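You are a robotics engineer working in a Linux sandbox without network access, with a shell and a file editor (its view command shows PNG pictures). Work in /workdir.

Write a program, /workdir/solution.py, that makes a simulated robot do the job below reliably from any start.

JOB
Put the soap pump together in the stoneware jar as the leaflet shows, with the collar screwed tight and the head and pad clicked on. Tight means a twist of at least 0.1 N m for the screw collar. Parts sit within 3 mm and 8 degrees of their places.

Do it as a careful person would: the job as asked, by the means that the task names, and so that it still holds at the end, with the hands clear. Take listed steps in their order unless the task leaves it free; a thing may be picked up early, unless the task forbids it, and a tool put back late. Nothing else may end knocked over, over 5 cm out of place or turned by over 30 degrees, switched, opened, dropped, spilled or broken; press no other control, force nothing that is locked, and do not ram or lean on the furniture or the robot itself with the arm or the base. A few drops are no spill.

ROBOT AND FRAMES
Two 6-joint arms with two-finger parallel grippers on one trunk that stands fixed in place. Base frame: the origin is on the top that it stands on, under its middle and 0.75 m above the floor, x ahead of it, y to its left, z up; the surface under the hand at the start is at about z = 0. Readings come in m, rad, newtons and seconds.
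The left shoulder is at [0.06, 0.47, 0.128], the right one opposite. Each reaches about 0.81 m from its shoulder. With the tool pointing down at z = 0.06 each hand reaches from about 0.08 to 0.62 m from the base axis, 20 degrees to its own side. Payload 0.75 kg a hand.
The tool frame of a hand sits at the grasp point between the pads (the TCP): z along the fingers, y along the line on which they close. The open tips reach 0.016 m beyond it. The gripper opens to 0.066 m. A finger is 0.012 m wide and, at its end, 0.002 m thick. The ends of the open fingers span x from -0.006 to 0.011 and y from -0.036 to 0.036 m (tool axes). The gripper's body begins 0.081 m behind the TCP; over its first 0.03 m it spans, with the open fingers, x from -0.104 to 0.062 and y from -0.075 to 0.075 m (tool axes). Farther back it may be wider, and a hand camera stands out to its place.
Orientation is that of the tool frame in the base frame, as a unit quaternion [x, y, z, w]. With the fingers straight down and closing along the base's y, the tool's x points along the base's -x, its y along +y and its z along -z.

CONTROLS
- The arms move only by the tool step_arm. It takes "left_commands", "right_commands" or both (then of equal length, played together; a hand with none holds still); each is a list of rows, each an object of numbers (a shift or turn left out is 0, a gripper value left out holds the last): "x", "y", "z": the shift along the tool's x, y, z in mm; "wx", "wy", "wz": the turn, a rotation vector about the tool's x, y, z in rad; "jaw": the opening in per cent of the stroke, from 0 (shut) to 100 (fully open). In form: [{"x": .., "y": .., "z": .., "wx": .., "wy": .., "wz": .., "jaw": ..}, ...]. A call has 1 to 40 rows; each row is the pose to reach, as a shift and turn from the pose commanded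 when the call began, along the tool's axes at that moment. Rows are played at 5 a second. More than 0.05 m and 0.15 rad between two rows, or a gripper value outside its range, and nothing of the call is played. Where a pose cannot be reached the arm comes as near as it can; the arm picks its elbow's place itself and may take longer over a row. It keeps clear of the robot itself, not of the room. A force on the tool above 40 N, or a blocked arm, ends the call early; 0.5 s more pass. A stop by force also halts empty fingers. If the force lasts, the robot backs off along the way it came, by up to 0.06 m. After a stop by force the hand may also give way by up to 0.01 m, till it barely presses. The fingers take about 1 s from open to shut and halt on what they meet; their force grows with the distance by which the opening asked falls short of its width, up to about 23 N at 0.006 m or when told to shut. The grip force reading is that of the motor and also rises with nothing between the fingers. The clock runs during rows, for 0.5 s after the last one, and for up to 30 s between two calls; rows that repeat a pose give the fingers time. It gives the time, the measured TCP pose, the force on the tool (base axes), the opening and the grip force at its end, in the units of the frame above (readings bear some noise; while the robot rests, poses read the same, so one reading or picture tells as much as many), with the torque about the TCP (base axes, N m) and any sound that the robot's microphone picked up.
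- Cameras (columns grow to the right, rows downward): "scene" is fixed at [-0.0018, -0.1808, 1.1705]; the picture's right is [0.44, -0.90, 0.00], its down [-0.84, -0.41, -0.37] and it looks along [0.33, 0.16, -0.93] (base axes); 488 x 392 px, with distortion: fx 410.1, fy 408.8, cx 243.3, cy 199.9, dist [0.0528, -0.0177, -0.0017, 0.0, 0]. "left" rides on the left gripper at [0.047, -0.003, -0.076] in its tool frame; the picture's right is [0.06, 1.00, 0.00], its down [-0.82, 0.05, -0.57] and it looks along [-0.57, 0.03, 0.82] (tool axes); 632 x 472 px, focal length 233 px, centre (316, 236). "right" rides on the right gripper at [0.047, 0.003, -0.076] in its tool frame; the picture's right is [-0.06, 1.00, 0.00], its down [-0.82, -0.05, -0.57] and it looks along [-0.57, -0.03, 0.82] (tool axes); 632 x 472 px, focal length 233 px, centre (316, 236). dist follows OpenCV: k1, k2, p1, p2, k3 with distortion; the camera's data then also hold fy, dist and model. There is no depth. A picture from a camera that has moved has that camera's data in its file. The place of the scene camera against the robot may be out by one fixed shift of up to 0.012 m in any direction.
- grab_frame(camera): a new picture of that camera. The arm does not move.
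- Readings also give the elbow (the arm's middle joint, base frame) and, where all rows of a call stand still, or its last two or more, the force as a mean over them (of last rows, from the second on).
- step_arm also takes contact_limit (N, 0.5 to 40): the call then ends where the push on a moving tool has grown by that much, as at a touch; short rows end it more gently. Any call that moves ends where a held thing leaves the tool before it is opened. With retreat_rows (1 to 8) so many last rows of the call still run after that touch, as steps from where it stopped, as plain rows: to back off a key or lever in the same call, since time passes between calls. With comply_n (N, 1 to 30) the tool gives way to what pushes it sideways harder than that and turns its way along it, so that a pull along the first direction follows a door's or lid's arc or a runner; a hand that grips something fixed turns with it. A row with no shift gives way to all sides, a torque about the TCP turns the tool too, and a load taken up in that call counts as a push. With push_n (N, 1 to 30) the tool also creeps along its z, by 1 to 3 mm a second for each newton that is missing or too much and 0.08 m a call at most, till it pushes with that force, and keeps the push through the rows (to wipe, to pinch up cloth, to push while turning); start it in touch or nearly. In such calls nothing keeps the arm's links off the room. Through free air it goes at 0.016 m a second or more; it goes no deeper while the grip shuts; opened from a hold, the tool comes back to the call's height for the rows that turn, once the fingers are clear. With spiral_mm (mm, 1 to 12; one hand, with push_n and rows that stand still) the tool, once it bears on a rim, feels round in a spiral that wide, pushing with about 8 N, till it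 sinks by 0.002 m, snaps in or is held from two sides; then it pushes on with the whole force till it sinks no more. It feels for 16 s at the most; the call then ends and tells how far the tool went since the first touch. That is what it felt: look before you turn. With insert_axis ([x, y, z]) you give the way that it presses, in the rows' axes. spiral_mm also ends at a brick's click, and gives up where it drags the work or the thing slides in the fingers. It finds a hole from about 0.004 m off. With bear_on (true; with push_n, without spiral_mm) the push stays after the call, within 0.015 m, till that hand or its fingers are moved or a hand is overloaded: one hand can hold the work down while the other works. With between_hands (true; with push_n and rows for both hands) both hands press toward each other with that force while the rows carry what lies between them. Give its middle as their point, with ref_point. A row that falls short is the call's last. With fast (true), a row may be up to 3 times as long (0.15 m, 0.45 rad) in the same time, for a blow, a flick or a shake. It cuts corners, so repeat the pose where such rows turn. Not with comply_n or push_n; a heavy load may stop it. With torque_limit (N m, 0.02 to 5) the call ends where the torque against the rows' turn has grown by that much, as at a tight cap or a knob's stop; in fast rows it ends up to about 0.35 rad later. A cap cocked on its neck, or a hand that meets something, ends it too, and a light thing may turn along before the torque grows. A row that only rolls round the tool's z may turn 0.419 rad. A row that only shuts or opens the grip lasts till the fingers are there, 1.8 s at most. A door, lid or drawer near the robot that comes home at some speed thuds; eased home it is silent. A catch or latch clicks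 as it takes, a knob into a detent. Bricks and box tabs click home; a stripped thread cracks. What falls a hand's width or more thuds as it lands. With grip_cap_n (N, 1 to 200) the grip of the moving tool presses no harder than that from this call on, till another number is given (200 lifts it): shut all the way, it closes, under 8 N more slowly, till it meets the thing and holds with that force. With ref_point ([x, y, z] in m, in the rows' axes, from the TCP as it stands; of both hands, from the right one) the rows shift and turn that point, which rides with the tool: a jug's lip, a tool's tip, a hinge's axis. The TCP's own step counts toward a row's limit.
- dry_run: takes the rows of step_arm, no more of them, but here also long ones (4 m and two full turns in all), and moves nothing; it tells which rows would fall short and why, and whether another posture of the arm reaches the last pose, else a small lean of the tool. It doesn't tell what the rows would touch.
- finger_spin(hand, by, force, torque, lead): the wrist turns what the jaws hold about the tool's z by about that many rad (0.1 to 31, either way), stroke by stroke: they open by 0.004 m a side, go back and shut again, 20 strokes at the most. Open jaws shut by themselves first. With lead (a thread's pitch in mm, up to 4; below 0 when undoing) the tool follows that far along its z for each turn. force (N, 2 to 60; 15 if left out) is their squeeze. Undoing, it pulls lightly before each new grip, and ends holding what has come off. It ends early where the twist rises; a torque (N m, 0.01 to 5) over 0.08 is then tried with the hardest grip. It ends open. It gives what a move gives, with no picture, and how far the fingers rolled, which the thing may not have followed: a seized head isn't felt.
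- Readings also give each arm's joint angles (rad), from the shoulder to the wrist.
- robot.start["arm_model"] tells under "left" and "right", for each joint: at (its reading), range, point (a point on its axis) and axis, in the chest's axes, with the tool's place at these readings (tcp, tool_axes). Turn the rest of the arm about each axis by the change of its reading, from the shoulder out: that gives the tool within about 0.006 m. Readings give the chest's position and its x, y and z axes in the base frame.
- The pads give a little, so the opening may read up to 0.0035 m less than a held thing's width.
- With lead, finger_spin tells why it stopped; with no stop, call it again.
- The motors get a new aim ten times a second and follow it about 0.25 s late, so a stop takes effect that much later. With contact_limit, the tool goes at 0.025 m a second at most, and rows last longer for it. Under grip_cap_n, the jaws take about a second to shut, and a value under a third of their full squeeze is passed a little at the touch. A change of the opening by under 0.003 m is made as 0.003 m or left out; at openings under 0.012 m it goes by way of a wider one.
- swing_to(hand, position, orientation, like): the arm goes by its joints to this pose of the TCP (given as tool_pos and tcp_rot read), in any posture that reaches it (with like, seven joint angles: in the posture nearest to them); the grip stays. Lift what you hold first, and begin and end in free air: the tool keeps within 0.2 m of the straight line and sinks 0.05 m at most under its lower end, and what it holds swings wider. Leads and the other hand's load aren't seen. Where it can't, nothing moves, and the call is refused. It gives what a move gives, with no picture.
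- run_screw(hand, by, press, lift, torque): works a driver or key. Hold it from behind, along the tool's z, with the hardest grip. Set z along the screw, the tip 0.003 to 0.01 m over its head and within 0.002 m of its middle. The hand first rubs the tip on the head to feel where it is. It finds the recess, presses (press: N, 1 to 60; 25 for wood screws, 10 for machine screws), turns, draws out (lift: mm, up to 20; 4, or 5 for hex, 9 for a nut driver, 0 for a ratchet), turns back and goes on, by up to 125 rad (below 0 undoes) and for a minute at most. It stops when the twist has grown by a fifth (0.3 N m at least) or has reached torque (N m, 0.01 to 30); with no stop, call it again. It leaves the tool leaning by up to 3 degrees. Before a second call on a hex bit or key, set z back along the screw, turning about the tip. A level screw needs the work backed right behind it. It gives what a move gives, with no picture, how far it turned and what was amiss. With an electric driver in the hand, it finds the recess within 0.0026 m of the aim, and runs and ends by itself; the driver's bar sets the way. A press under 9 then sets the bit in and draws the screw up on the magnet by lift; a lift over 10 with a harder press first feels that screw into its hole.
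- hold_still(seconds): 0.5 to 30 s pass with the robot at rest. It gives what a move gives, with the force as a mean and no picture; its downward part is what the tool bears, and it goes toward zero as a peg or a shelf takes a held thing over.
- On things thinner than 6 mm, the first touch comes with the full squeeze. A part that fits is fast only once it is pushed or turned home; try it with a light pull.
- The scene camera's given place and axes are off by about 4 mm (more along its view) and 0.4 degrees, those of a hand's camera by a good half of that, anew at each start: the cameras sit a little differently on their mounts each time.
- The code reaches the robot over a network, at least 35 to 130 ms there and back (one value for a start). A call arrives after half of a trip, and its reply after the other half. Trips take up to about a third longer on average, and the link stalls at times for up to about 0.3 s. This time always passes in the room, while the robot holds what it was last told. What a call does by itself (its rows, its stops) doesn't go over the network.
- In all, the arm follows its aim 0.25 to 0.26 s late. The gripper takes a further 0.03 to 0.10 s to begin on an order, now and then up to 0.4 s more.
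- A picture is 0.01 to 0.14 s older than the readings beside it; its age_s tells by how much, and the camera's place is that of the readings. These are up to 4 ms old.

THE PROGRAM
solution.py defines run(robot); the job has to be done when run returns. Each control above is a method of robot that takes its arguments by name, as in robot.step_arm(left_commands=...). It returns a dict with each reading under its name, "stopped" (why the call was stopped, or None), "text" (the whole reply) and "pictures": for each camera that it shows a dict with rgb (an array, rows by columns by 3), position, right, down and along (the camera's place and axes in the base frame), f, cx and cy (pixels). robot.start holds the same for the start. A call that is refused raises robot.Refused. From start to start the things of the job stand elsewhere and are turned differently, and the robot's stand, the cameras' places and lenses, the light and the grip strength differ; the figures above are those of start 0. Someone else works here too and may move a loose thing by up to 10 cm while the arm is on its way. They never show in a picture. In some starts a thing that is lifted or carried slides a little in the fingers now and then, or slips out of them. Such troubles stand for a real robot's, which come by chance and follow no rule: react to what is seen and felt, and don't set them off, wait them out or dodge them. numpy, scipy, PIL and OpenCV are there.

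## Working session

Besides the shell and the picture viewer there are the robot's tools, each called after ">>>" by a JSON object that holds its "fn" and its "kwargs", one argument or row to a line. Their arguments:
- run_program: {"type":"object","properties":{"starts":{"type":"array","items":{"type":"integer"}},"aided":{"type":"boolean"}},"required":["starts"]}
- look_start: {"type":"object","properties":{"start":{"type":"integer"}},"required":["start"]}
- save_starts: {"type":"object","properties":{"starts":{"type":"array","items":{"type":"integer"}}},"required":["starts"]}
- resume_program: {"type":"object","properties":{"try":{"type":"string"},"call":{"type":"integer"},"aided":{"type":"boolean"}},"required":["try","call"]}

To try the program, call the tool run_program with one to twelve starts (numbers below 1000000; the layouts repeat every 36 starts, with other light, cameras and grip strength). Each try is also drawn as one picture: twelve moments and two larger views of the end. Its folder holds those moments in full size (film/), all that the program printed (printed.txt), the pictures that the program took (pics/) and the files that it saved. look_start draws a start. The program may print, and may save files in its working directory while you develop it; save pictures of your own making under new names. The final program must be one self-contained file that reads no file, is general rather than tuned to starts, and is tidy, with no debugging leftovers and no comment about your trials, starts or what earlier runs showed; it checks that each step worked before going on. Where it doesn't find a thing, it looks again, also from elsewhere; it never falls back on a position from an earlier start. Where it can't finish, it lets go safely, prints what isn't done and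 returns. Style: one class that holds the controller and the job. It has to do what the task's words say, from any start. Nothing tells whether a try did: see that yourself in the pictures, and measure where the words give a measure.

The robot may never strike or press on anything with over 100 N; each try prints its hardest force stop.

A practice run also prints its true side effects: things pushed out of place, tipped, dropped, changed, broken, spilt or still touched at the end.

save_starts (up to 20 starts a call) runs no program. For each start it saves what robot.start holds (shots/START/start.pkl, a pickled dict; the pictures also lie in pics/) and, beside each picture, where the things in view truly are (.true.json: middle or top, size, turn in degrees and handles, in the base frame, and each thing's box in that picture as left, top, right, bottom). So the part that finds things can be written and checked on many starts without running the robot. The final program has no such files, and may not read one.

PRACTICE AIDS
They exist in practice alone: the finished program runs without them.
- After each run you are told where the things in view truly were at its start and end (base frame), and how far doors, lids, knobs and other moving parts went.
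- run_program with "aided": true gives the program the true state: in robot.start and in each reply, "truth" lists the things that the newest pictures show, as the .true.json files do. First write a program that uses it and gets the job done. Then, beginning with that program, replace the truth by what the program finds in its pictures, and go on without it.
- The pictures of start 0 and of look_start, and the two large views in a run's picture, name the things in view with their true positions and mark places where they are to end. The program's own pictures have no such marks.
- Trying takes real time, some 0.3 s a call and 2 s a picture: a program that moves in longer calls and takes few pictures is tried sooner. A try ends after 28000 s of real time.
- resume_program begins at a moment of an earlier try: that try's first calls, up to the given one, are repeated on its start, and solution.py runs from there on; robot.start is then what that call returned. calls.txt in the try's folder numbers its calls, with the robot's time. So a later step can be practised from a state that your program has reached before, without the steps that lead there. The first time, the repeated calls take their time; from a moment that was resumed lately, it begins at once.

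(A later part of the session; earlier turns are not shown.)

```bash
cd /workdir && cat src/arm.py src/parts.py src/dev.py
```

```text
from parts import *
class Arm:
#--
    def __init__(self, robot):
        self.robot = robot
        model, chest = robot.start['arm_model']['left'], np.array(robot.start['chest position'])
        self.zero, self.limits = np.array(model['at'])[JOINTS], np.array(model['range'])[JOINTS]
        self.pivots, self.axes = np.array(model['point'])[JOINTS] + chest, unit(np.array(model['axis'])[JOINTS])
        self.twists = np.zeros((6, 4, 4))
        for twist, pivot, axis in zip(self.twists, self.pivots, self.axes):
            twist[:3, :3], twist[:3, 3] = np.cross(np.eye(3), axis), np.cross(pivot, axis)
        self.home = pose(model['tcp'] + chest, Rotation.from_matrix(np.transpose(model['tool_axes'])).as_rotvec())

        # Friction: how far each joint ends from its aim after moving backward (row 0) or forward (row 1).
        self.lag = np.array([[5.5, 27, 15, 2.5, 4, 5], [-5.5, 6, 4, -2.5, -3, -5]]) * 1e-3
        self.clicks = 0
        self.begin_calibration()
        self.note(robot.start)
        self.aim, self.jaw, self.mount = self.q.copy(), 100., MOUNT
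        self.parts = {row[0]: make_part(*row) for row in STEPS}
        self.board = self.jar = self.held = self.bore = self.white = self.given_mount = None
        self.front, self.front_seen = np.pi, False
        self.views, self.looks, self.random = [], 0, np.random.default_rng(0)

    # ------------------------------------------------------------ kinematics

    def chain(self, q, true=True):
        """Tool pose, link frames, joint pivots and joint axes; true adds the calibration."""
        angle = (q - self.zero)[..., None, None]
        joints = np.eye(4) + np.sin(angle) * self.twists + (1 - np.cos(angle)) * (self.twists @ self.twists)
        frames = [np.eye(4)]
        if true:
            frames, joints = [self.link_errors[0]], joints @ self.link_errors[1:]
        for i in range(6):
            frames.append(frames[-1] @ joints[..., i, :, :])
        links = np.stack(frames[1:], -3)
        axes = (links[..., :3, :3] @ self.axes[:, :, None])[..., 0]
        pivots = (links[..., :3, :3] @ self.pivots[:, :, None])[..., 0] + links[..., :3, 3]
        jacobian = np.concatenate([np.cross(axes, (frames[-1] @ self.home)[..., None, :3, 3] - pivots), axes], -1)
        return Record(tool=frames[-1] @ self.home, frames=frames, pivots=pivots, jacobian=np.swapaxes(jacobian, -1, -2))

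    def joints_for(self, T, q=None, true=True):
        """Joint angles for tool poses T, sought from q; NaN where there are none."""
        if q is None:
            away = T[..., :3, 3] - self.pivots[1]
            q = np.zeros(T.shape[:-2] + (6,)) + (0, .3, 1.4, 0, 1.4, 0)
            q[..., 0] = -np.arctan2(away[..., 1], away[..., 0])
            q[..., 5] = np.arctan2(-T[..., 0, 1] - T[..., 1, 0], T[..., 1, 1] - T[..., 0, 0]) + q[..., 0]
        for _ in range(25):
            arm = self.chain(q, true)
            miss = offset(T, arm.tool)
            if np.abs(miss).max(initial=0) < 1e-7:
                break
            across = np.swapaxes(arm.jacobian, -1, -2)
            step = np.linalg.solve(across @ arm.jacobian + 1e-6 * np.eye(6), across @ miss[..., None])[..., 0]
            q = q + step * .4 / np.maximum(np.abs(step).max(-1, keepdims=True), .4)
        return np.where(np.abs(miss).max(-1, keepdims=True) < 1e-4, wrapped(q), np.nan)

    def comfort(self, q):
        """Margin in rad to the joint limits, to a stretched arm or wrist, and of the elbow to the side."""
        elbow_room = (self.pivots[1, 1] + .035 - self.chain(np.nan_to_num(q)).pivots[..., 2, 1]) * 5
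        margins = [(q - self.limits[:, 0]).min(-1) - .08, (self.limits[:, 1] - q).min(-1) - .08,
                   q[..., 2] - .42, q[..., 4] - .3, 1.7 - np.abs(q[..., 3]), elbow_room]
        return np.nan_to_num(np.min(margins, 0), nan=-1)

    @property
    def tool(self):
        return self.chain(self.q).tool

    # ------------------------------------------------------------ moving

    def note(self, reading):
        """Take in a reading; the tool's position is read more finely than the joints are."""
        self.reading, self.opening, self.push = reading, reading['left_finger_gap'], reading['left_contact_force'][2]
        self.clicks += bool(re.search('heard:.*(snap|click)', reading['text']))
        q = np.array(reading['left_joint angles'])[JOINTS]
        arm = self.chain(q, true=False)
        read = pose(reading['left_tool_pos'], Rotation.from_quat(reading['left_tcp_rot']).as_rotvec())
        weight = np.repeat([15., 1.], 3)
        self.q = q + np.linalg.lstsq(np.vstack([arm.jacobian * weight[:, None], np.eye(6)]),
                                     np.r_[offset(read, arm.tool) * weight, np.zeros(6)], rcond=None)[0]

    def send(self, aims):
        """Play joint aims as rows; tells whether all of them were played."""
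        for first in range(0, len(aims), 40):
            batch = np.array(aims[first:first + 40])
            steps = offset(inv(self.chain(self.aim, False).tool) @ self.chain(batch, False).tool, np.eye(4))
            rows = [dict(zip(('x', 'y', 'z', 'wx', 'wy', 'wz', 'jaw'), map(float, [*step[:3] / MM, *step[3:], self.jaw])))
                    for step in steps]
            self.note(self.robot.step_arm(left_commands=rows))
            if self.reading['stopped'] or 'out of reach' in self.reading['text']:
                self.aim = self.q.copy()
                return False
            self.aim = batch[-1]
        return True

    def lead(self, path):
        """Aims that drive the joints along a path, each led by its friction lag; also the way each joint goes last."""
        aims, aim, q, way = [], self.aim, self.q, np.full(6, -1)
        for goal in [self.q + np.clip(path[0] - self.q, -1e-3, 1e-3), *path]:
            moves = np.abs(goal - q) > 7e-4
            way = np.where(moves, goal > q, way)
            aim, q = np.where(moves, goal - self.lag[way, range(6)], aim), np.where(moves, goal, q)
            aims.append(aim)
        return self.spaced(aims) + aims[-1:], way

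    def follow(self, path, free=True):
        """Drive the joints along a path; in free air their lag is relearnt on arrival."""
        aims, way = self.lead(path)
        if not self.send(aims):
            raise RuntimeError('the arm was stopped: %s' % self.reading['stopped'])
        if self.held and not self.holds(self.held):
            raise RuntimeError('the %s slipped out' % self.held.name)
        for joint in np.flatnonzero((way >= 0) & free):
            self.lag[way[joint], joint] += .4 * np.clip(self.q[joint] - path[-1][joint], -.01, .01)

    def spaced(self, aims):
        """The aims with as many in between as the size of a row calls for."""
        out = [self.aim]
        for aim in aims:
            last = out[-1]
            count = int(max(np.abs(aim - last)[:3].sum() * .7 / .048, np.abs(aim - last).sum() / .145)) + 1
            out += [last + (aim - last) * (i + 1) / count for i in range(count)]
        return out[1:]

    def line_to(self, T, stride=.01):
        """Joint path that takes the tool straight to T."""
        start = self.tool
        step = offset(T, start)
        count = int(max(np.linalg.norm(step[:3]) / stride, np.linalg.norm(step[3:]) / .06)) + 1
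        path = self.joints_for(np.array([nudged(start, step * (i + 1) / count) for i in range(count)]), np.tile(self.q, (count, 1)))
        if self.comfort(path).min() < -.07:
            raise RuntimeError('a pose is out of reach')
        return path

    def move(self, T, within=None, height_weight=.25, tries=5):
        """Go straight to T and, if asked, correct until the finger tips are that near to it; height counts for less."""
        for _ in range(tries if within else 1):
            self.follow(self.line_to(T))
            if within and np.linalg.norm((apply(self.tool, TIP) - apply(T, TIP)) * (1, 1, height_weight)) < within:
                break

    def set_jaw(self, opening):
        self.jaw = float(np.clip(opening / FULL_OPENING * 100, 0, 100))
        self.send([self.aim] * 7)

    def holds(self, part):
        return -4 * MM < self.opening - part.width < 3 * MM

    def swing(self, q):
        """Go to joint angles by an absolute command, after which the commanded pose is known exactly."""
        T = self.chain(q, False).tool
        self.note(self.robot.swing_to(hand='left', position=T[:3, 3].tolist(), like=np.insert(q, 2, 0).tolist(),
                                      orientation=Rotation.from_matrix(T[:3, :3]).as_quat().tolist()))
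        self.aim = self.q.copy() if self.reading['stopped'] else q

    # ------------------------------------------------------------ keeping clear

    def known(self, without=None):
        """The board, the jar and the parts whose places are known and that are not in the hand."""
        left_out = [thing.name for thing in (without, self.held) if thing]
        return [thing for thing in (self.board, self.jar, *self.parts.values()) if thing.T is not None and thing.name not in left_out]

    def clearance(self, tools, opening, things=None, loaded=False):
        """Room between the hand and the things at each tool pose; the parts behind the finger tips count as thicker."""
        points = hand_points(opening)
        margins = np.minimum(.07 * (TIP[2] - points[:, 2]), 8 * MM)
        if loaded and self.held:
            load = apply(self.held.grip, self.held.outline[::3])
            points, margins = np.vstack([points, load]), np.r_[margins, np.zeros(len(load))]
        points = apply(tools, points)
        return (np.minimum(gap_to(self.known() if things is None else things, points), points[..., 2]) - margins).min(-1)

    def beside_board(self, points):
        return (np.abs((points - self.board.T[:3, 3]) @ self.board.T[:3, :2]) - BOARD_HALF).max(-1)

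    def overhang(self, tools):
        """How far the hand reaches, at the height of bottles, into the room around the board where others' things stand."""
        points = apply(tools, hand_points(.04))
        return np.maximum(np.minimum(self.beside_board(points) - .045, (.19 - points[..., 2]) * 2), 0).max(-1)

    def way_up(self, q, height):
        """Joint path from q up to a height: straight while that is in reach, then by the shoulder."""
        start = self.chain(q).tool
        rises = np.arange(.02, height - start[2, 3] + .019, .02)
        path = self.joints_for(np.array([start] + [raised(start, rise) for rise in rises]), q)[1:]
        path = [q, *path[np.cumprod(self.comfort(path) > -.03) > 0]]
        while self.chain(path[-1]).tool[2, 3] < height - .01 and self.comfort(step := path[-1] - (0, .04, 0, 0, 0, 0)) > -.06:
            path.append(step)
        return path

    def travel(self, T, q=None):
        """Bring the tool to T by the lowest way that keeps clear."""
        q = self.joints_for(T) if q is None else q
        if self.comfort(q) < -.06:
            raise RuntimeError('a pose is out of reach')
        ways = []
        for height in np.r_[0, .11:.32:.04][int(np.abs(q - self.q).sum() > .5):]:
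            up, down = self.way_up(self.q, height), self.way_up(q, height)[::-1]
            across = np.linspace(up[-1], down[0], int(np.abs(down[0] - up[-1]).sum() / .07) + 2)
            room = self.clearance(self.chain(np.array([*up, *across, *down])).tool, max(self.opening, self.jaw / 100 * FULL_OPENING), loaded=True)
            wanted = np.full(len(room), min(.02, .7 * room[0], .7 * room[-1]))
            wanted[len(up):-len(down)] = .02 if height else wanted[0]
            ways.append(Record(path=[*up[1:], *across[:-1:2], across[-1], *down], score=(room - wanted).min(), room=room.min()))
            if ways[-1].score >= 0:
                break
        if best_of(ways).room < min(0, room[0] - MM):
            raise RuntimeError('there is no clear way')
        self.follow(best_of(ways).path)

    # ------------------------------------------------------------ looking

    def snap(self):
        """A view from the hand camera, with the joint angles that go with its given pose."""
        view = make_view(self.robot.grab_frame(camera='left')['pictures']['left'])
        self.q = view.q = self.joints_for(view.T @ inv(self.given_mount), self.q, true=False)
        view.opening = self.opening
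        return view

    def set_camera(self, view, T):
        view.T, view.tool = T, T @ inv(self.mount)
        view.hand = [Record(shape=finger_shape(view.opening, 1), T=view.tool)]
        view.load = [Record(shape=self.held.shape, T=view.tool @ self.held.grip)] if self.held else []

    def look(self):
        """Take a picture and improve the calibration and the jar's place with it."""
        view = self.snap()
        self.calibrate(view)
        self.looks += 1
        self.views, view.number = self.views[-15:] + [view], self.looks
        return view

    def find_mount(self, views):
        """The camera's true pose on the gripper, from the edges of the open fingers in its pictures."""
        views = [Record(**{**vars(view), 'T': MOUNT, 'hand': []}) for view in views]
        shape = finger_shape(np.mean([view.opening for view in views]))
        tries = [fit(Record(shape=shape, T=pose(shift * MM)), views, [.005] * 3 + [.002] * 3, reaches=(12, 6, 3))
                 for shift in np.mgrid[-3:4:3, -2:3:2, -8:9:4].reshape(3, -1).T]
        return inv(best_of(tries).T) @ MOUNT

    def begin_calibration(self):
        """The unknowns: a small pose error for the stand and behind each joint, and the place of the jar."""
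        self.errors, self.link_errors = np.zeros((7, 6)), np.tile(np.eye(4), (7, 1, 1))
        self.doubt = np.diag(np.r_[[.015, .015, .008, .01, .01, .03], ([.0005] * 3 + [.0015] * 3) * 6, .01, .01] ** 2)
        for i, (axis, sigma) in enumerate(zip(self.axes, (.02, .01, .01, .04, .04, .04))):
            self.doubt[6 * i + 9:6 * i + 12, 6 * i + 9:6 * i + 12] += np.outer(axis, axis) * sigma ** 2

    def doubt_jar(self, shift):
        self.doubt[42:, 42:] += np.eye(2) * shift ** 2

    def calibrate(self, view):
        """Kalman update from the edges of the board and the jar; leaves the best camera pose in the view."""
        self.doubt += np.diag(np.r_[[.0002] * 3, [0] * 39, [.0003] * 2] ** 2)
        arm = self.chain(view.q)
        camera, jar = arm.tool @ self.mount, self.jar.T
        effect = np.zeros((8, 44))
        effect[6:, 42:] = np.eye(2)
        for i, (frame, pivot) in enumerate(zip(arm.frames, [self.pivots[0], *arm.pivots])):
            effect[:3, 6 * i:6 * i + 3] = effect[3:6, 6 * i + 3:6 * i + 6] = frame[:3, :3]
            effect[:3, 6 * i + 3:6 * i + 6] = np.cross(frame[:3, :3].T, camera[:3, 3] - pivot).T
        doubt = effect @ self.doubt @ effect.T + np.diag(np.r_[[.0002] * 3, [.001] * 3, 0, 0] ** 2)
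        prior, wobble = inv(doubt), np.sqrt(np.diag(doubt)[3:5].max())
        turns = np.arange(-.12, .121, .03) if wobble > .02 else [0]
        reaches = (10, 5, 3) if wobble > .003 or doubt[6, 6] > MM ** 2 else (5, 3)
        tries = [self.match_landmarks(view, camera, jar, prior, (a, b), reaches) for a in turns for b in turns]
< truncated lines 266-329 >
...the([(4.1, 11), (4.1, 42)], (0, 0, 21.8), (0, np.pi / 2, 0)),
          lathe([(4.1, 0), (4.1, 10.3), (0, 10.3)], (42, 0, 21.8), (0, np.radians(139), 0))],
    pad=[lathe([(5, 6), (5, 0), (15, 0), (15, 9.8), (13.2, 11), (0, 11)])])

# Colours, against that of the board: red and blue tint, their spread, and the range of lightness.
COLOURS = dict(orange=(.27, -.24, .05, -.5, .2), blue=(-.16, .14, .04, -.5, .3), yellow=(.09, -.32, .07, -.5, .3),
               green=(-.23, -.16, .06, -.8, .2), red=(.52, -.06, .1, -.9, .2), white=(.02, -.02, .025, .12, 1),
               black=(.015, .005, .035, -2, -.27), steel=(.01, 0, .06, -2, 1))

# The leaflet's order. Lengths in mm: the heights and the width at which a part is gripped; the height of its foot
# over the jar's when seated; how deep it is led into or onto its base, and how nearly it is aimed; the jaw opening
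# and the height on the part for pressing it; last, the most force in N that it is pressed home with, if it needs that.
STEPS = [
    # name     colour    grip     width base      seat lead aim  press       force
    ('seal',   'orange', (11.2,), 6,    'jar',    110, 4,   .6,  (27, 11.8), 22),
    ('barrel', 'white',  (63,),   36.4, 'seal',   62,  56,  2,   (27, 64),   18),
    ('tube',   'blue',   (66,),   19.5, 'barrel', 15,  60,  2,   None,       0),
    ('ball',   'steel',  (7,),    14,   'barrel', 78,  4,   1.5, None,       0),
    ('spring', 'steel',  (21,),   19,   'barrel', 81,  14,  .7,  None,       0),
    ('piston', 'yellow', (52,),   12,   'barrel', 109, 7,   .7,  (4, 62),    31),
    ('guide',  'green',  (16,),   19.8, 'piston', 121, 48,  .6,  (24, 9),    0),
    ('collar', 'black',  (19,),   44.8, 'piston', 106, 57,  1.5, None,       0),
    ('sleeve', 'red',    (9,),    22.2, 'piston', 140, 29,  .6,  (15, 14),   0),
    ('head',   'black',  (7, 10), 24,   'piston', 154, 11,  .6,  (13, 28),   31),
    ('pad',    'white',  (8,),    30,   'head',   182, 2.5, .5,  (13, 11),   31)]
SEAL_WALL = 15.2 * MM

# Hand camera in the tool frame, and the middle between the ends of the fingers.
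MOUNT = pose(np.array([45.9, -2.7, -75.4]) * MM, (-.4905, -.46166, 1.45962))
TIP = np.array([3.8, 0, 15.5]) * MM
TOOL_DOWN = pose(turn=(0, np.pi, 0))
FULL_OPENING = 66 * MM
JOINTS = [0, 1, 3, 4, 5, 6]
JOINT_STIFFNESS = 180
WIDEST_ROLL = 2.4
HOVER = pose((0, 0, -35 * MM))


def make_part(name, colour, grip, width, base, seat, lead, aim, press, force):
    points = outline(SHAPES[name])
    low, high = points.min(0), points.max(0)
    part = Record(name=name, shape=SHAPES[name], outline=points, middle=(low + high) / 2, height=high[2], colour=colour,
                  grip_heights=np.array(grip) * MM, width=width * MM, base=base, seat=seat * MM, lead=lead * MM, aim=aim * MM,
                  press=press and np.array(press) * MM, force=force, keyed=len(SHAPES[name]) > 1,
                  aside=SEAL_WALL * (name == 'seal'), sunk=name in ('tube', 'ball', 'spring'), snaps=name in ('head', 'pad'),
                  T=None, grip=None, since=0, on_jar=False, pressed=0, turns=0, tries=0, clicks=0, tight=False)

    cloud = np.random.default_rng(0).uniform(low, high, (3000, 3))
    part.body = cloud[gap_to([variant(part, np.eye(4))], cloud) < 0][:60]

    # Holds are tool poses in the part's frame: one row for each spin about its axis, one column for each style.
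    styles = np.array([(lean, height, depth) for lean in angles(15, -165, 181) for height in part.grip_heights for depth in (3 * MM, 5 * MM)])
    holds = np.array([pose(UP * height) @ TOOL_DOWN @ turned(lean, 1) @ pose((0, part.aside, depth) - TIP) for lean, height, depth in styles])
    part.holds = np.array([turned(spin) @ holds for spin in angles(10)])
    part.leans, part.shallow = styles[:, 0], styles[:, 2] < 4 * MM
    touching = gap_to([variant(part, np.eye(4))], apply(part.holds, hand_points(part.width + MM)[:90])).min(-1) < 0
    part.fouls = touching & (name != 'seal')
    return part


def label_pattern():
    """The word on the jar's wall, with a margin: one column for each degree, one row for each mm from 60 down to 31."""
    letters = []
    for letter in 'SOAP':
        drawn = cv2.putText(np.zeros((120, 120), np.uint8), letter, (10, 100), cv2.FONT_HERSHEY_SIMPLEX, 3.5, 255, 14)
        x, y, width, height = cv2.boundingRect(drawn)
        letters.append(np.pad(cv2.resize(drawn[y:y + height, x:x + width], (16, 16), interpolation=cv2.INTER_AREA), ((7, 7), (1, 0))))
    return cv2.GaussianBlur(np.pad(np.hstack(letters), ((0, 0), (5, 6))).astype(np.float32), (0, 0), 1)


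def hand_points(opening):
    """Points on the fingers, the gripper's body and the wrist, in the tool frame."""
    points = []
    for back in (0, 2, 5, 9, 14, 20, 28, 38, 50, 65, 80):
        for across in np.linspace(0, 1, 3 + back // 20):
            x, thick = -1.3 - .375 * back + across * (10.3 + .58 * back), 1.5 + back * (.1 + .33 * across ** .5)
            points += [(x, side * (opening / MM / 2 + y), 15.5 - back) for side in (1, -1) for y in (.1 * back, thick)]
    points += [(x, y, -81) for x in np.linspace(-104, 62, 10) for y in np.linspace(-75, 75, 9)]
    points += [(x, y, z) for x in (-104, -50, 0, 62) for y in np.linspace(-75, 75, 5) for z in (-110, -140)]
    points += [(x, y, z) for x in (-40, 40) for y in (-40, 40) for z in (-180, -230)]
    return np.array(points) * MM
"""Development harness: wraps the job class with logging, picture crops and checkpoints."""
import pickle,time,os,sys,traceback,json
from job import *
import job as J
from devlib import crop,sheet,NAMES
np.set_printoptions(precision=1,suppress=True,linewidth=200)
LOG=open('log.txt','w') if os.getcwd().count('/runs/') else sys.stdout
def P(*a): print(*a,file=LOG,flush=True)
class Rec:
    def __init__(s,robot,n=0): s.r=robot; s.start=robot.start; s.Refused=robot.Refused; s.n=n; s.truth={}; s.tt(robot.start); s.t=0; s.spent={}
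    def tt(s,r):
        for t in r.get('truth') or []: s.truth[t['name']]=t
    def __getattr__(s,k):
        def f(**a):
            s.n+=1; t0=time.time(); r=getattr(s.r,k)(**a); s.spent[k]=s.spent.get(k,0)+time.time()-t0; s.tt(r); s.t=r.get('time',s.t)
            L=[l for l in r['text'].split('\n') if l and not l.startswith(('time','left_','right_','chest','left joints','right joints','stops so far'))]
            if k!='grab_frame' and (L or r.get('stopped')): P('     [%d %s]'%(s.n,k),[l[:130] for l in L])
            return r
        return f
def deg(a): return np.round(np.degrees(a)).astype(int)
class Dev(Job):
    ims=[]; verbose=False
    def __init__(s,robot): super().__init__(Rec(robot))
    def rel(s,T): return (T[:3,3]-s.jar.T[:3,3])*1e3
    def tru(s,p):
        t=s.robot.truth.get(NAMES[p.name]); j=s.robot.truth.get('stoneware jar')
        if not t: return ''
        return 'TRUE c%s foot %.0f tilt %s yaw %s'%((np.array(t['centre'][:2])-(j['centre'][:2] if j else 0))*1e3,t['foot_top_z'][0]*1e3-7,t['tilt'],t['yaw'])
    def pic(s,v,things,c,half,text): s.ims.append(crop(v,things,c,half,260,text,s.built()+[s.board]))
    def calibrate(s,v):
        super().calibrate(v)
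        if (v.support<.4 or v.surprise>25) and s.white is not None: P('     cal %.2f %.0f'%(v.support,v.surprise))
    def locate(s,p,*a,**k):
        n=s.looks; t=time.time(); super().locate(p,*a,**k); P('  located',p.name,s.rel(p.T),'tilt',deg(tilt(p.T)),'looks +%d %.0fs'%(s.looks-n,time.time()-t),s.tru(p))
    def search(s,p):
        g=super().search(p); P('     search',p.name,' '.join('%d+%d=%d'%(f.edges*100,f.contrast*100,f.score*100) for f in g[:4])); return g
    def match(s,*a,**k):
        s.last=super().match(*a,**k); return s.last
    def confirm(s,p,v):
        T=p.T; ok=super().confirm(p,v); P('  confirm',p.name,ok,(apply(p.T,p.middle)-apply(T,p.middle))*1e3,'tilt',deg(tilt(p.T)),'%.2f+%.2f'%(s.last.edges,s.last.contrast))
        s.pic(v,[p],apply(p.T,p.middle),max(.03,p.height*.7),p.name+' hover'); return ok
    def plan_grasp(s,p):
        h,r=super().plan_grasp(p); P('  plan',p.name,'lean',deg(np.pi-tilt(h))*int(np.sign(h[2,0]+1e-9)),'slant',deg(np.pi-tilt(p.T@h)),'STAGE' if r is not None else ''); return h,r
    def grasp(s,p,h):
        try: super().grasp(p,h)
        finally: P('  grasp gap %.1f'%(s.opening*1e3),offset(p.grip,inv(h))[:3]*1e3 if p.grip is not None else '','call',s.robot.n)
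    def fit_held(s,v):
        p=s.held; g=p.grip; super().fit_held(v); f=fit(variant(p,v.tool@p.grip),[v],[1e-6]*6,s.built(),(2,),2)
        P('  in hand',offset(p.grip,g)[:3]*1e3,deg(offset(p.grip,g)[3:]),'%.2f'%f.score); s.v=v
    def lead_in(s,p,*a):
        b=s.base_of(p); P('  mouth',(s.mouth_of(p)-s.jar.T[:3,3])*1e3,'%.2f'%getattr(b,'score',0),'call',s.robot.n)
        s.pic(s.v,[variant(p,s.v.tool@p.grip),b],s.mouth_of(p)+UP*.01,.045,p.name+' over'); s.trace=[]
        try: return super().lead_in(p,*a)
        finally: P('  led',' '.join(s.trace)); s.trace=None
    trace=None
    def follow(s,path,free=True):
        super().follow(path,free)
        if s.trace is not None:
            d=((s.tool@s.held.grip)[:3,3]-s.mouth_of(s.held))*1e3; g=((s.chain(path[-1]).tool@s.held.grip)[:3,3]-s.mouth_of(s.held))*1e3
            s.trace.append('(%.1f %.1f)'%tuple(d[:2]) if free else '%.0f/%.0f'%(-d[2],-g[2]))
    def twist_at(s,aim):
        v,s.verbose=s.verbose,False; r=super().twist_at(aim); s.verbose=v; s.tw.append('%d/%d'%(r*100,s.push)); return r
    tw=[]
    def shove(s,p,f,lead):
        s.shoving=p
        try: return super().shove(p,f,lead)
        finally: s.shoving=None
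    shoving=None
    def stroke(s,q,free):
        z=s.tool[2,3]; s.tw.clear(); off=(s.tool-s.jar.T)[:2,3]*1e3; r=super().stroke(q,free); t=' '.join(s.tw); s.tw.clear(); j=c=None
        if s.robot.truth: s.robot.grab_frame(camera='scene'); j=s.robot.truth['stoneware jar']; c=s.tru(s.parts['collar'])
        P('     stroke',off,t,'| sank %.1f free %.2f'%((z-s.tool[2,3])*1e3,np.median(free)),j and (j['centre'][:2],j['yaw']),c); return r
    def find_mount(s,views):
        m=super().find_mount(views); P('  mount',offset(m,MOUNT)[:3]*1e3); return m
    def check_jar(s,v):
        T=s.jar.T
        try: return super().check_jar(v)
        finally:
            if s.jar.T is not T: P('!! jar shifted',(s.jar.T-T)[:3,3]*1e3,'true',s.robot.truth.get('stoneware jar',{}).get('centre'),s.jar.T[:2,3].round(4))
    def fell_off(s,p):
        r=super().fell_off(p); P('!! not seen; fell off:',r); return r
    goal=None
    def read_label(s,v):
        r=super().read_label(v); P('     label',deg(r.bearing),'%.2f'%r.score); return r
    def bore_profile(s,v):
        r=super().bore_profile(v); P('     bore',np.round(r*100).astype(int),'' if s.bore is None else '%.2f'%np.abs(r-s.bore).max()); return r
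    def recover(s,p):
        P('!! TROUBLE call',s.robot.n,traceback.format_exc().strip().split('\n')[-1],'<',[l.split()[-1] for l in traceback.format_exc().split('\n') if l.startswith('  File') and 'dev.py' not in l][1:],s.tru(p)); s.save('trouble%d'%s.robot.n)
        try: return super().recover(p)
        except Exception: P('!! in recover',traceback.format_exc().strip().split('\n')[-1]); raise
    def send(s,aims):
        r=super().send(aims)
        if s.shoving: s.trace.append('%.0f@%.0fN'%(s.depth_of(s.shoving)*1e3,s.push))
        elif s.verbose=='press': s.pr.append('%.1f@%.0f'%((apply(s.tool,TIP)-s.jar.T[:3,3])[2]*1e3,s.push))
        if s.robot.t>2000: raise KeyboardInterrupt('time')
        return r
    def loud(s,name,p):
        P('  '+name,p.name,'call',s.robot.n); s.verbose=name; s.pr=[]
        try: return getattr(super(),name)(p)
        finally:
            s.verbose=False
            if s.pr: P('     ',' '.join(s.pr))
    def press(s,p): return s.loud('press',p)
    def screw(s,p): return s.loud('screw',p)
    def turn_to_front(s,p): return s.loud('turn_to_front',p)
    def inspect(s,p):
        r=super().inspect(p); v=s.views[-1]
        if p.T is not None and not p.sunk:
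            m=super().match(p,p.T,s.views[-2:],0,0,(2,),False)
            P('  inspect',p.name,r,s.rel(p.T),'tilt',deg(tilt(p.T)),'yaw',deg(heading(p.T)) if p.keyed else '','%.2f+%.2f n%d'%(m.edges,m.contrast,m.seen),s.tru(p))
        else: P('  inspect',p.name,r,s.tru(p))
        s.pic(v,[p] if p.T is not None else [],apply(s.over_jar(p.seat),UP*p.height) if p.name not in('tube','ball','spring') else s.mouth_of(p),.022 if p.name in('tube','ball','spring') else .035,p.name+' set'); return r
    def find_front(s):
        r=super().find_front(); P('  front',deg(s.front),'TRUE',s.robot.truth.get('stoneware jar',{}).get('yaw')); s.save('front'); return r
    def assemble(s,p):
        P('>>',p.name,'call',s.robot.n,'t=%.0f'%s.robot.t,'real %.0f'%(time.time()-s.t0)); r=super().assemble(p); s.save(p.name); return r
    def begin(s):
        super().begin(); s.save('begin')
    def save(s,name):
        d={k:v for k,v in s.__dict__.items() if k not in('robot','views','v','last')}
        d['views']=[Record(**{k:x for k,x in vars(v).items() if k not in('image','glitter')}) for v in s.views]
        d['parts']={n:{k:x for k,x in vars(p).items() if k not in('holds','fouls','shape','outline')} for n,p in s.parts.items()}; d['held']=s.held and s.held.name
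        pickle.dump((s.robot.n,d,s.robot.truth),open(f'ck_{name}.pkl','wb')); P('== ck',name,s.robot.n)
    def done(s):
        for i in range(0,len(s.ims),24): sheet(s.ims[i:i+24],'sheet%d.png'%(i//24),6)
def restore(path,robot=None,cls=Dev):
    n,d,t=pickle.load(open(path,'rb')); s=object.__new__(cls); s.__dict__.update(d); s.t0=time.time()
    if robot: s.robot=Rec(robot,n); s.robot.truth.update(t)
    else: s.robot=Record(truth=t,n=n)
    s.parts={r[0]:make_part(*r) for r in STEPS}
    for n,p in s.parts.items():
        for k in('T','grip','since','on_jar','pressed','turns','tries','clicks','tight'):
            if k in d['parts'][n]: setattr(p,k,d['parts'][n][k])
    s.front_seen=d.get('front_seen',s.front is not None); s.front=np.pi if s.front is None else s.front
    s.held=s.parts.get(d['held']); s.bore=d.get('bore'); s.clicks=d.get('clicks',0)
    for v in s.views: v.load=getattr(v,'load',[])
    for v in s.views: v.image=cv2.GaussianBlur(np.sqrt(v.rgb.astype(np.float32)+4)*16,(0,0),.7); v.glitter=glitter_of(v.image)
    return s
def go(robot,ck=None,only=None,again=None):
    s=restore(ck,robot) if ck else Dev(robot); s.t0=time.time()
    try:
        if not ck and only is None: s.run()
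        else:
            if not ck: s.begin()
            for n in only: s.assemble(s.parts[n])
        P('FINAL',' | '.join('%s %s'%(p.name,s.tru(p)[5:]) for p in s.parts.values()),'jar',s.robot.truth.get('stoneware jar',{}).get('yaw'))
    except BaseException: P(traceback.format_exc()[-600:]); s.save('fail')
    finally: P('end call',s.robot.n,'real %.0f cpu %.0f'%(time.time()-s.t0,time.process_time()),{k:round(v) for k,v in s.robot.spent.items()}); s.done()
```

```bash
cd /workdir && cat src/find.py
```

```text
from arm import *
class Find(Arm):
#--
    # ------------------------------------------------------------ finding things

    def find_board(self, view):
        """Rough place of the board and the jar: a light rectangle of the board's size with the jar's edges on it."""
        cell = 4 * MM
        x, y = np.meshgrid(np.arange(0, .8, cell), np.arange(-.4, .7, cell), indexing='ij')
        ground = np.stack([x, y, np.zeros_like(x)], -1)
        light = sample(view.image, project(view, ground))[..., 1:].mean(-1)
        light = np.clip(light - np.percentile(light, 30), 0, 60)
        x, y = np.meshgrid(*[np.arange(-65, 66) * cell] * 2, indexing='ij')
        yaws, contrast = angles(3, -90, 90), []
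        for cos, sin in zip(np.cos(yaws), np.sin(yaws)):
            out = np.maximum(np.abs(x * cos + y * sin) - BOARD_HALF[0], np.abs(y * cos - x * sin) - BOARD_HALF[1])
            inner, outer = (out < 0) & (out > -.02), (out > 0) & (out < .02)
            contrast.append(cv2.filter2D(light, -1, inner / inner.sum() - outer / outer.sum()))
        contrast, found = np.array(contrast), []
        for index in peaks(contrast.max(0), 2, 20):
            T = pose(ground[index], UP * yaws[contrast[(..., *index)].argmax()])
            board = best_of(fit(Record(shape=BOARD[:2], T=T @ turned(flip)), [view], flat(.01, .05), reaches=(4, 2))
                            for flip in (0, np.pi))
            jar = self.find_jar(JAR, view, board.T[:3, 3], board.T, .03)
            found.append(Record(board=board, jar=jar, score=board.score + jar.score))
        return best_of(found)

    def find_jar(self, shape, view, near, board, stride):
        """The best fit of the jar, standing on the board or beside it, within a hand's width of a place."""
        places = near[:2] + np.mgrid[-.12:.121:stride, -.12:.121:stride].reshape(2, -1).T
        on_board = (np.abs((places - board[:2, 3]) @ board[:2, :2]) < BOARD_HALF).all(1)
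        return best_of(fit(Record(shape=shape, T=pose((*place, height))), [view], flat(stride, 1e-5), view.load, spacing=5)
                       for place, height in zip(places, on_board * BOARD_TOP))

    def check_jar(self, view):
        """Make sure that the jar stands where it is thought to; if it has to be sought, the step is broken off."""
        shape = [variant(piece, inv(self.jar.T) @ thing.T @ piece.T) for thing in self.built() for piece in thing.shape]
        here, found = (fit(Record(shape=shape, T=self.jar.T), [view], flat(shift, 1e-5), view.load, reaches)
                       for shift, reaches in ((.5 * MM, (3,)), (5 * MM, (16, 8, 4, 2))))
        if here.seen < 60 or here.score > max(.22, found.score - .1):
            return
        surveys = 0
        while found.score < .33 or found.seen < 60:
            if (surveys := surveys + 1) > 6:
                raise RuntimeError('the jar is not to be seen')
            found = self.find_jar(shape, self.survey(view.number, self.jar.T), self.jar.T[:3, 3], self.board.T, .012)
        self.front_seen &= np.linalg.norm(found.T - self.jar.T) < 3 * MM
        self.move_jar(found.T @ inv(self.jar.T))
        self.doubt_jar(MM)
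        if surveys:
            raise RuntimeError('the jar had to be found again')

    def read_label(self, view):
        """Bearing of the middle of the label on the jar's wall, and how well the view shows it there."""
        pattern, bearings = label_pattern(), angles(1, -39, 399)
        out = np.c_[np.cos(bearings), np.sin(bearings), 0 * bearings]
        wall = self.jar.T[:3, 3] + out * JAR_RADIUS + UP * np.arange(60, 30, -1)[:, None, None] * MM
        pixels = project(view, wall)
        facing = ((unit(view.T[:3, 3] - wall) * out).sum(-1) > .15) & in_frame(view, pixels)
        pale = np.log(sample(view.image, pixels)[..., 0])
        pale = (pale - pale[[0, 1, 2, -3, -2, -1]].mean(0)) * facing
        match = cv2.matchTemplate(pale + self.random.normal(0, .005, pale.shape).astype(np.float32), pattern, cv2.TM_CCOEFF_NORMED)[0]
        match *= np.convolve(facing.all(0), np.ones(pattern.shape[1]), 'valid') > pattern.shape[1] - 8
        return Record(bearing=np.radians(match.argmax()), score=match.max())

    def find_front(self):
        """Find the side of the jar that bears the label, looking first from the robot's side."""
        for side in np.radians([180, 140, 220, 100, 260, 60, 300, 0]):
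            out = np.array([np.cos(side), np.sin(side), 0])
            label = self.read_label(self.look_at(self.jar.T[:3, 3] + out * JAR_RADIUS + UP * .045, .1, (.8, .95), out[:2]))
            if label.score > .55:
                for part in self.built()[1:]:
                    part.T = self.jar.T @ turned(label.bearing - self.front) @ inv(self.jar.T) @ part.T
                self.front, self.front_seen = label.bearing, True
                return
        raise RuntimeError('the label of the jar was not found')

    def bore_profile(self, view):
        """Lightness of rings down in the barrel's bore, against that of its flange."""
        around = np.c_[np.cos(angles(10)), np.sin(angles(10)), 0 * angles(10)]
        barrel = self.parts['barrel']
        rings = [around * radius * MM + UP * (barrel.height - depth * MM) for radius, depth in [*((r, 25) for r in range(2, 10)), (14.5, 0)]]
        light = np.log(sample(view.image, project(view, apply(barrel.T, np.array(rings))))).mean((1, 2))
        return light[:-1] - light[-1]

    def height_over_floor(self, points):
        """Signed distance of points from the table or the board's plate."""
        return np.minimum(points[..., 2], np.maximum(self.beside_board(points), points[..., 2] - BOARD_TOP))

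    def board_colour(self, view):
        points = apply(self.board.T, np.array([(x, y, BOARD_TOP) for x in np.linspace(-.9, .9, 12) * BOARD_HALF[0]
                                               for y in np.linspace(-.9, .9, 16) * BOARD_HALF[1]]))
        pixels = project(view, points)
        return np.median(sample(view.image, pixels[None])[0, self.in_sight(view, pixels[None])[0]], 0)

    def in_sight(self, view, pixels):
        """Which of a grid of pixels lie in the picture and show neither the hand nor the jar."""
        if view.covered is None:
            grid = np.stack(np.meshgrid(*(np.arange(0, size, 4.) for size in view.rgb.shape[1::-1])), -1)
            depth = hits([*view.hand, self.jar], view.T[:3, 3], rays_through(view, grid.reshape(-1, 2)))
            view.covered = cv2.dilate(np.isfinite(depth).reshape(grid.shape[:2]).astype(np.float32), np.ones((3, 3)))
        return in_frame(view, pixels) & (sample(view.covered, pixels / 4) < .5)

    def likeness(self, view, pixels, colour):
        """How well a grid of pixels matches a colour, from 0 to 1; steel also has to glitter."""
        red, blue, spread, darkest, lightest = COLOURS[colour]
        tone = np.log(sample(view.image, pixels) / self.white)
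        match = np.exp(-.5 * (((tone[..., ::2] - tone[..., 1:2] - (red, blue)) / spread) ** 2).sum(-1))
        if colour == 'steel':
            glitter = sample(view.glitter, pixels) / self.white.mean()
            return match * glitter ** 2 / (glitter ** 2 + .04 ** 2)
        return match * np.interp(tone.mean(-1), (darkest - .08, darkest, lightest, lightest + .08), (0, 1, 1, 0))

    def colour_contrast(self, part, views, others):
        """How much more of the part's colour the views show within its outline than around it."""
        inner, outer = [[0]], [[0]]
        for view in views:
            corners, eye = project(view, apply(part.T, part.outline)), view.T[:3, 3]
            low, high = corners.min(0), corners.max(0)
            pixels = np.stack(np.meshgrid(*np.linspace(1.2 * low - .2 * high, 1.2 * high - .2 * low, 20).T), -1).reshape(-1, 2)
            rays, match = rays_through(view, pixels), self.likeness(view, pixels[None], part.colour)[0]
            own, other = hits([part], eye, rays), hits([*others, *view.hand], eye, rays)
            clear = in_frame(view, pixels) & np.isinf(own) & np.isinf(hits(view.hand, eye, rays))
            inner.append(match[in_frame(view, pixels) & (own < other)])
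            outer.append(match[clear])
        return np.concatenate(inner).mean() - np.concatenate(outer).mean()

    @staticmethod
    def spread(part, T, shift, turn):
        """Spread of a part at pose T that may shift and may turn about its middle, in the ways that show."""
        turns = np.array([1, 1, part.keyed]) * turn * (part.name != 'ball')
        return spread_about(T @ pose(part.middle), np.r_[np.ones(3) * shift, turns] + 1e-6, T)

    def match(self, part, T, views, shift, turn, reaches=(8, 4, 2), resting=True):
        """A copy of the part fitted from pose T on, scored by its edges and its colour."""
        others, floor = self.neighbours(part, T), self.height_over_floor if resting else None
        guess = fit(variant(part, T), views, self.spread(part, T, shift, turn), others, reaches, floor=floor)
        guess.edges, guess.contrast = guess.score, self.colour_contrast(guess, views, others)
        guess.score += guess.contrast / 2 - .015 * tilt(guess.T)
        return guess

    def neighbours(self, part, T):
        """The things that may hide a part at pose T."""
        return [thing for thing in self.known(part) if thing is self.board or thing is self.jar
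                or np.linalg.norm((thing.T - T)[:2, 3]) < .06]

    def refine(self, part, T, views, tries, resting=True):
        """The best of several fits from around pose T."""
        steps = self.random.multivariate_normal(np.zeros(6), self.spread(part, T, 2.4 * MM, .16), tries - 1)
        return best_of(self.match(part, start, views, 3 * MM, .2, resting=resting) for start in [T, *(nudged(T, step) for step in steps)])

    def spots(self, part, views):
        """Places on the table where the views agree on the part's colour, the likeliest first."""
        cell = 3 * MM
        x, y = np.meshgrid(*(np.arange(-half, half, cell) + middle for half, middle in zip(BOARD_HALF + .25, self.board.T[:2, 3])))
        ground = np.stack([x, y, np.zeros_like(x)], -1)
        size, maps = part.outline[:, :2].std() / cell, []
        for height in np.arange(.01, part.height + .008, .01):
            total, count = 0 * x, 0
            for view in views:
                pixels = project(view, ground + UP * height)
                seen = self.in_sight(view, pixels) * np.exp(-np.linalg.norm(ground - view.T[:3, 3], axis=-1) / .25)
                blurred = cv2.GaussianBlur(self.likeness(view, pixels, part.colour), (0, 0), 1)
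                total, count = total + seen * np.sqrt(blurred), count + seen
            level = (total / (count + .15)) ** 2
            maps.append(cv2.GaussianBlur(level, (0, 0), size * .7) - cv2.GaussianBlur(level, (0, 0), size * 2.5))
        score = np.max(maps, 0)
        taken = gap_to([thing for thing in self.known(part) if thing is not self.board], ground + UP * .012) < 2 * MM
        score = np.where(taken, 0, score) * np.interp(self.beside_board(ground), (.07, .2), (1, .5))
        return [ground[index] for index in peaks(score, 7, 4) if score[index] > max(.2 * score.max(), .01)]

    def ways_to_lie(self, part):
        """Turns in which the part can rest: upright, on its head or on its side."""
        if part.name == 'ball':
            return [np.eye(4)]
        standing = [turned(spin) @ turned(flip, 0) for spin in angles(45 if part.keyed else 360) for flip in (0, np.pi)]
        return standing + [turned(spin) @ turned(side, 0) for spin in angles(30) for side in (np.pi / 2, -np.pi / 2)[:1 + part.keyed]]

    def laid(self, part, turn, spot):
        """Pose of the part, turned so, with its middle over a spot and resting on what is there."""
        T = pose((*spot[:2], .1)) @ turn @ pose(-part.middle)
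        points = apply(T, part.outline)
        return raised(T, -(points[:, 2] - BOARD_TOP * (self.beside_board(points) < 0)).min())

    def centred(self, part, T, views):
        """The part near pose T, shifted over the table to where it covers most of its colour."""
        shifts = np.mgrid[-21:22:3, -21:22:3, :1].reshape(3, -1).T * MM
        points = apply(T, part.body) + shifts[:, None]
        total, count = 0, 0
        for view in views:
            pixels = project(view, points)
            seen = self.in_sight(view, pixels)
            total, count = total + (seen * self.likeness(view, pixels, part.colour)).sum(1), count + seen.sum(1)
        cover = total / (count + 10)
        return Record(T=self.laid(part, pose(-T[:3, 3]) @ T, apply(T, part.middle) + shifts[cover.argmax()]), score=cover.max())

    def seek_at(self, part, spot, views):
        """The likeliest pose of the part near a spot."""
        guesses = [self.centred(part, self.laid(part, turn, spot), views) for turn in self.ways_to_lie(part)]
        guesses = guesses[:1] + sorted(guesses[1:], key=lambda guess: -guess.score)[:9 if part.keyed else 4]
        guesses = sorted((self.match(part, guess.T, views, 4 * MM, .2) for guess in guesses), key=lambda guess: -guess.score)
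        return best_of(self.refine(part, guess.T, views, 6) for guess in guesses[:3])

    def nearest_views(self, part, point, count):
        """The views since the part last moved that show a point, the nearest first."""
        views = [view for view in self.views if view.number > part.since and self.in_sight(view, project(view, point)[None, None]).all()]
        return sorted(views, key=lambda view: np.linalg.norm(view.T[:3, 3] - point))[:count]

    def search(self, part):
        """Poses at which the views may show the part, the likeliest first."""
        found = []
        for spot in self.spots(part, [view for view in self.views if view.number > part.since][-10:]):
            if views := self.nearest_views(part, spot + UP * (BOARD_TOP + part.height / 2), 4):
                guess = self.seek_at(part, spot, views)
                guess.score -= .1 / len(views) ** 2 + max(self.beside_board(spot) - .07, 0)
                found.append(guess)
                if guess.edges > .65 and guess.contrast > .4 and guess.score > .85:
                    break
        return sorted(found, key=lambda guess: -guess.score)

    def locate(self, part, tries=12):
        """Find the part; while no view shows it clearly, look again from nearer and from elsewhere."""
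        last, part.T, checked = part.T, None, []
        for attempt in range(tries):
            guesses = self.search(part)
            enough = (.58 if part.name == 'ball' else .68) - .015 * attempt
            if guesses and guesses[0].edges > enough - .23 and guesses[0].contrast > .28 and guesses[0].score > enough:
                part.T = guesses[0].T
                return
            spots = [apply(guess.T, part.middle) for guess in guesses if guess.score > .5]
            spots = [spot for spot in spots if sum(np.linalg.norm(spot - other) < .02 for other in checked) < 1 + attempt // 4]
            if spots and attempt % 3 < 2:
                checked.append(spots[0])
                self.look_at(spots[0], .07, (.3, .55))
            else:
                self.survey(part.since, last)
        raise RuntimeError('the %s was not found' % part.name)

    def confirm(self, part, view):
        """Fix the part's pose by a close view; tells whether it is still there."""
        resting = part.T[2, 3] < .09
        views = [view] + [other for other in self.nearest_views(part, apply(part.T, part.middle), 3) if other is not view]
        guess = self.match(part, self.refine(part, part.T, views, 4, resting).T, [view], MM, .03, (4, 2), resting)
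        if resting and tilt(guess.T) < .1:
            upright = self.laid(part, turned(heading(guess.T)), apply(guess.T, part.middle))
            upright = self.match(part, upright, [view], (MM, MM, 0), (0, 0, .03), (4, 2), False)
            guess = upright if upright.edges > guess.edges - .04 else guess
        part.T = guess.T
        return guess.edges > .3 and guess.contrast > .18 and guess.edges + guess.contrast > .62

    # ------------------------------------------------------------ choosing where to look from

    def viewpoints(self, targets, distance, leans):
        """Tool poses, with their joint angles, that point at the targets and are within reach and clear."""
        turns = np.array([turned(yaw) @ TOOL_DOWN @ turned(lean, 1) @ pose(-UP * distance) for yaw in angles(15) for lean in leans])
        tools = np.concatenate([pose(target) @ turns for target in targets])
        q = self.joints_for(tools)
        keep = self.comfort(q) > 0
        keep[keep] = (self.clearance(tools[keep], FULL_OPENING) > .01) & (self.overhang(tools[keep]) < .02)
        return tools[keep], q[keep]

    def shows(self, tools, points):
        """How well the camera sees each point from each tool pose: near, above the fingers and not behind the jar."""
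        cameras = tools @ self.mount
        rays = points - cameras[:, None, :3, 3]
        across, down, ahead = np.moveaxis(rays @ cameras[:, :3, :3], -1, 0)
        free = (np.abs(across) < 1.2 * ahead) & (down > -.9 * ahead) & (down < -.2 * ahead)
        for share in (.12, .25, .4):
            free &= gap_to([self.jar], points - rays * share) > 2 * MM
        return free * np.minimum(.27 / np.linalg.norm(rays, axis=-1), 1) ** 2

    def best_overview(self, since, near=None):
        """The viewpoint that adds the most to what the views since a given one show of the table, or of a place on it."""
        ground = apply(self.board.T, np.mgrid[-.35:.36:.025, -.4:.41:.025, .015:.016].reshape(3, -1).T)
        need = np.interp(self.beside_board(ground), (.07, .1, .2), (1, .1, .03))
        if near is not None:
            need = need * .2 + np.exp(-.5 * np.linalg.norm((ground - near[:3, 3])[:, :2], axis=1) ** 2 / .08 ** 2)
        for view in self.views:
            need = need * (1 - .7 * (view.number > since) * self.shows(view.tool[None], ground)[0])
        targets = apply(self.board.T, np.mgrid[-.12:.13:.12, -.18:.19:.12, :1].reshape(3, -1).T)
        tools, q = self.viewpoints(targets, .21, (0, .4))
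        best = (self.shows(tools, ground) @ need * (1 - .02 * np.abs(q - self.q).sum(1))).argmax()
        return tools[best], q[best]

    def survey(self, since=0, near=None):
        self.jaw = 0. if self.held else 100.
        self.travel(*self.best_overview(since, near))
        return self.look()

    def look_at(self, target, distance, slants, side=None):
        """Look at a point along a line that is so far off the vertical, from a given side or else from a new one."""
        self.jaw = 0. if self.held else 100.
        for distance in distance + np.array([0, .03, .07, .12]):
            tools, q = self.viewpoints([target], distance, np.arctan2(MOUNT[0, 3], distance - MOUNT[2, 3]) - np.array(slants))
            if len(tools):
                eyes = apply(tools, MOUNT[:3, 3])
                cost = .1 * np.abs(q - self.q).sum(1) + 3 * (self.shows(tools, target[None])[:, 0] == 0) * (target[2] < .1)
                if side is not None:
                    cost -= 5 * unit((eyes - target)[:, :2]) @ side
                for view in self.views[-6:]:
                    cost += np.exp(-np.linalg.norm(eyes - view.T[:3, 3], axis=1) / .04)
                self.travel(tools[cost.argmin()], q[cost.argmin()])
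                return self.look()
        return self.survey(self.looks, pose(target))
```

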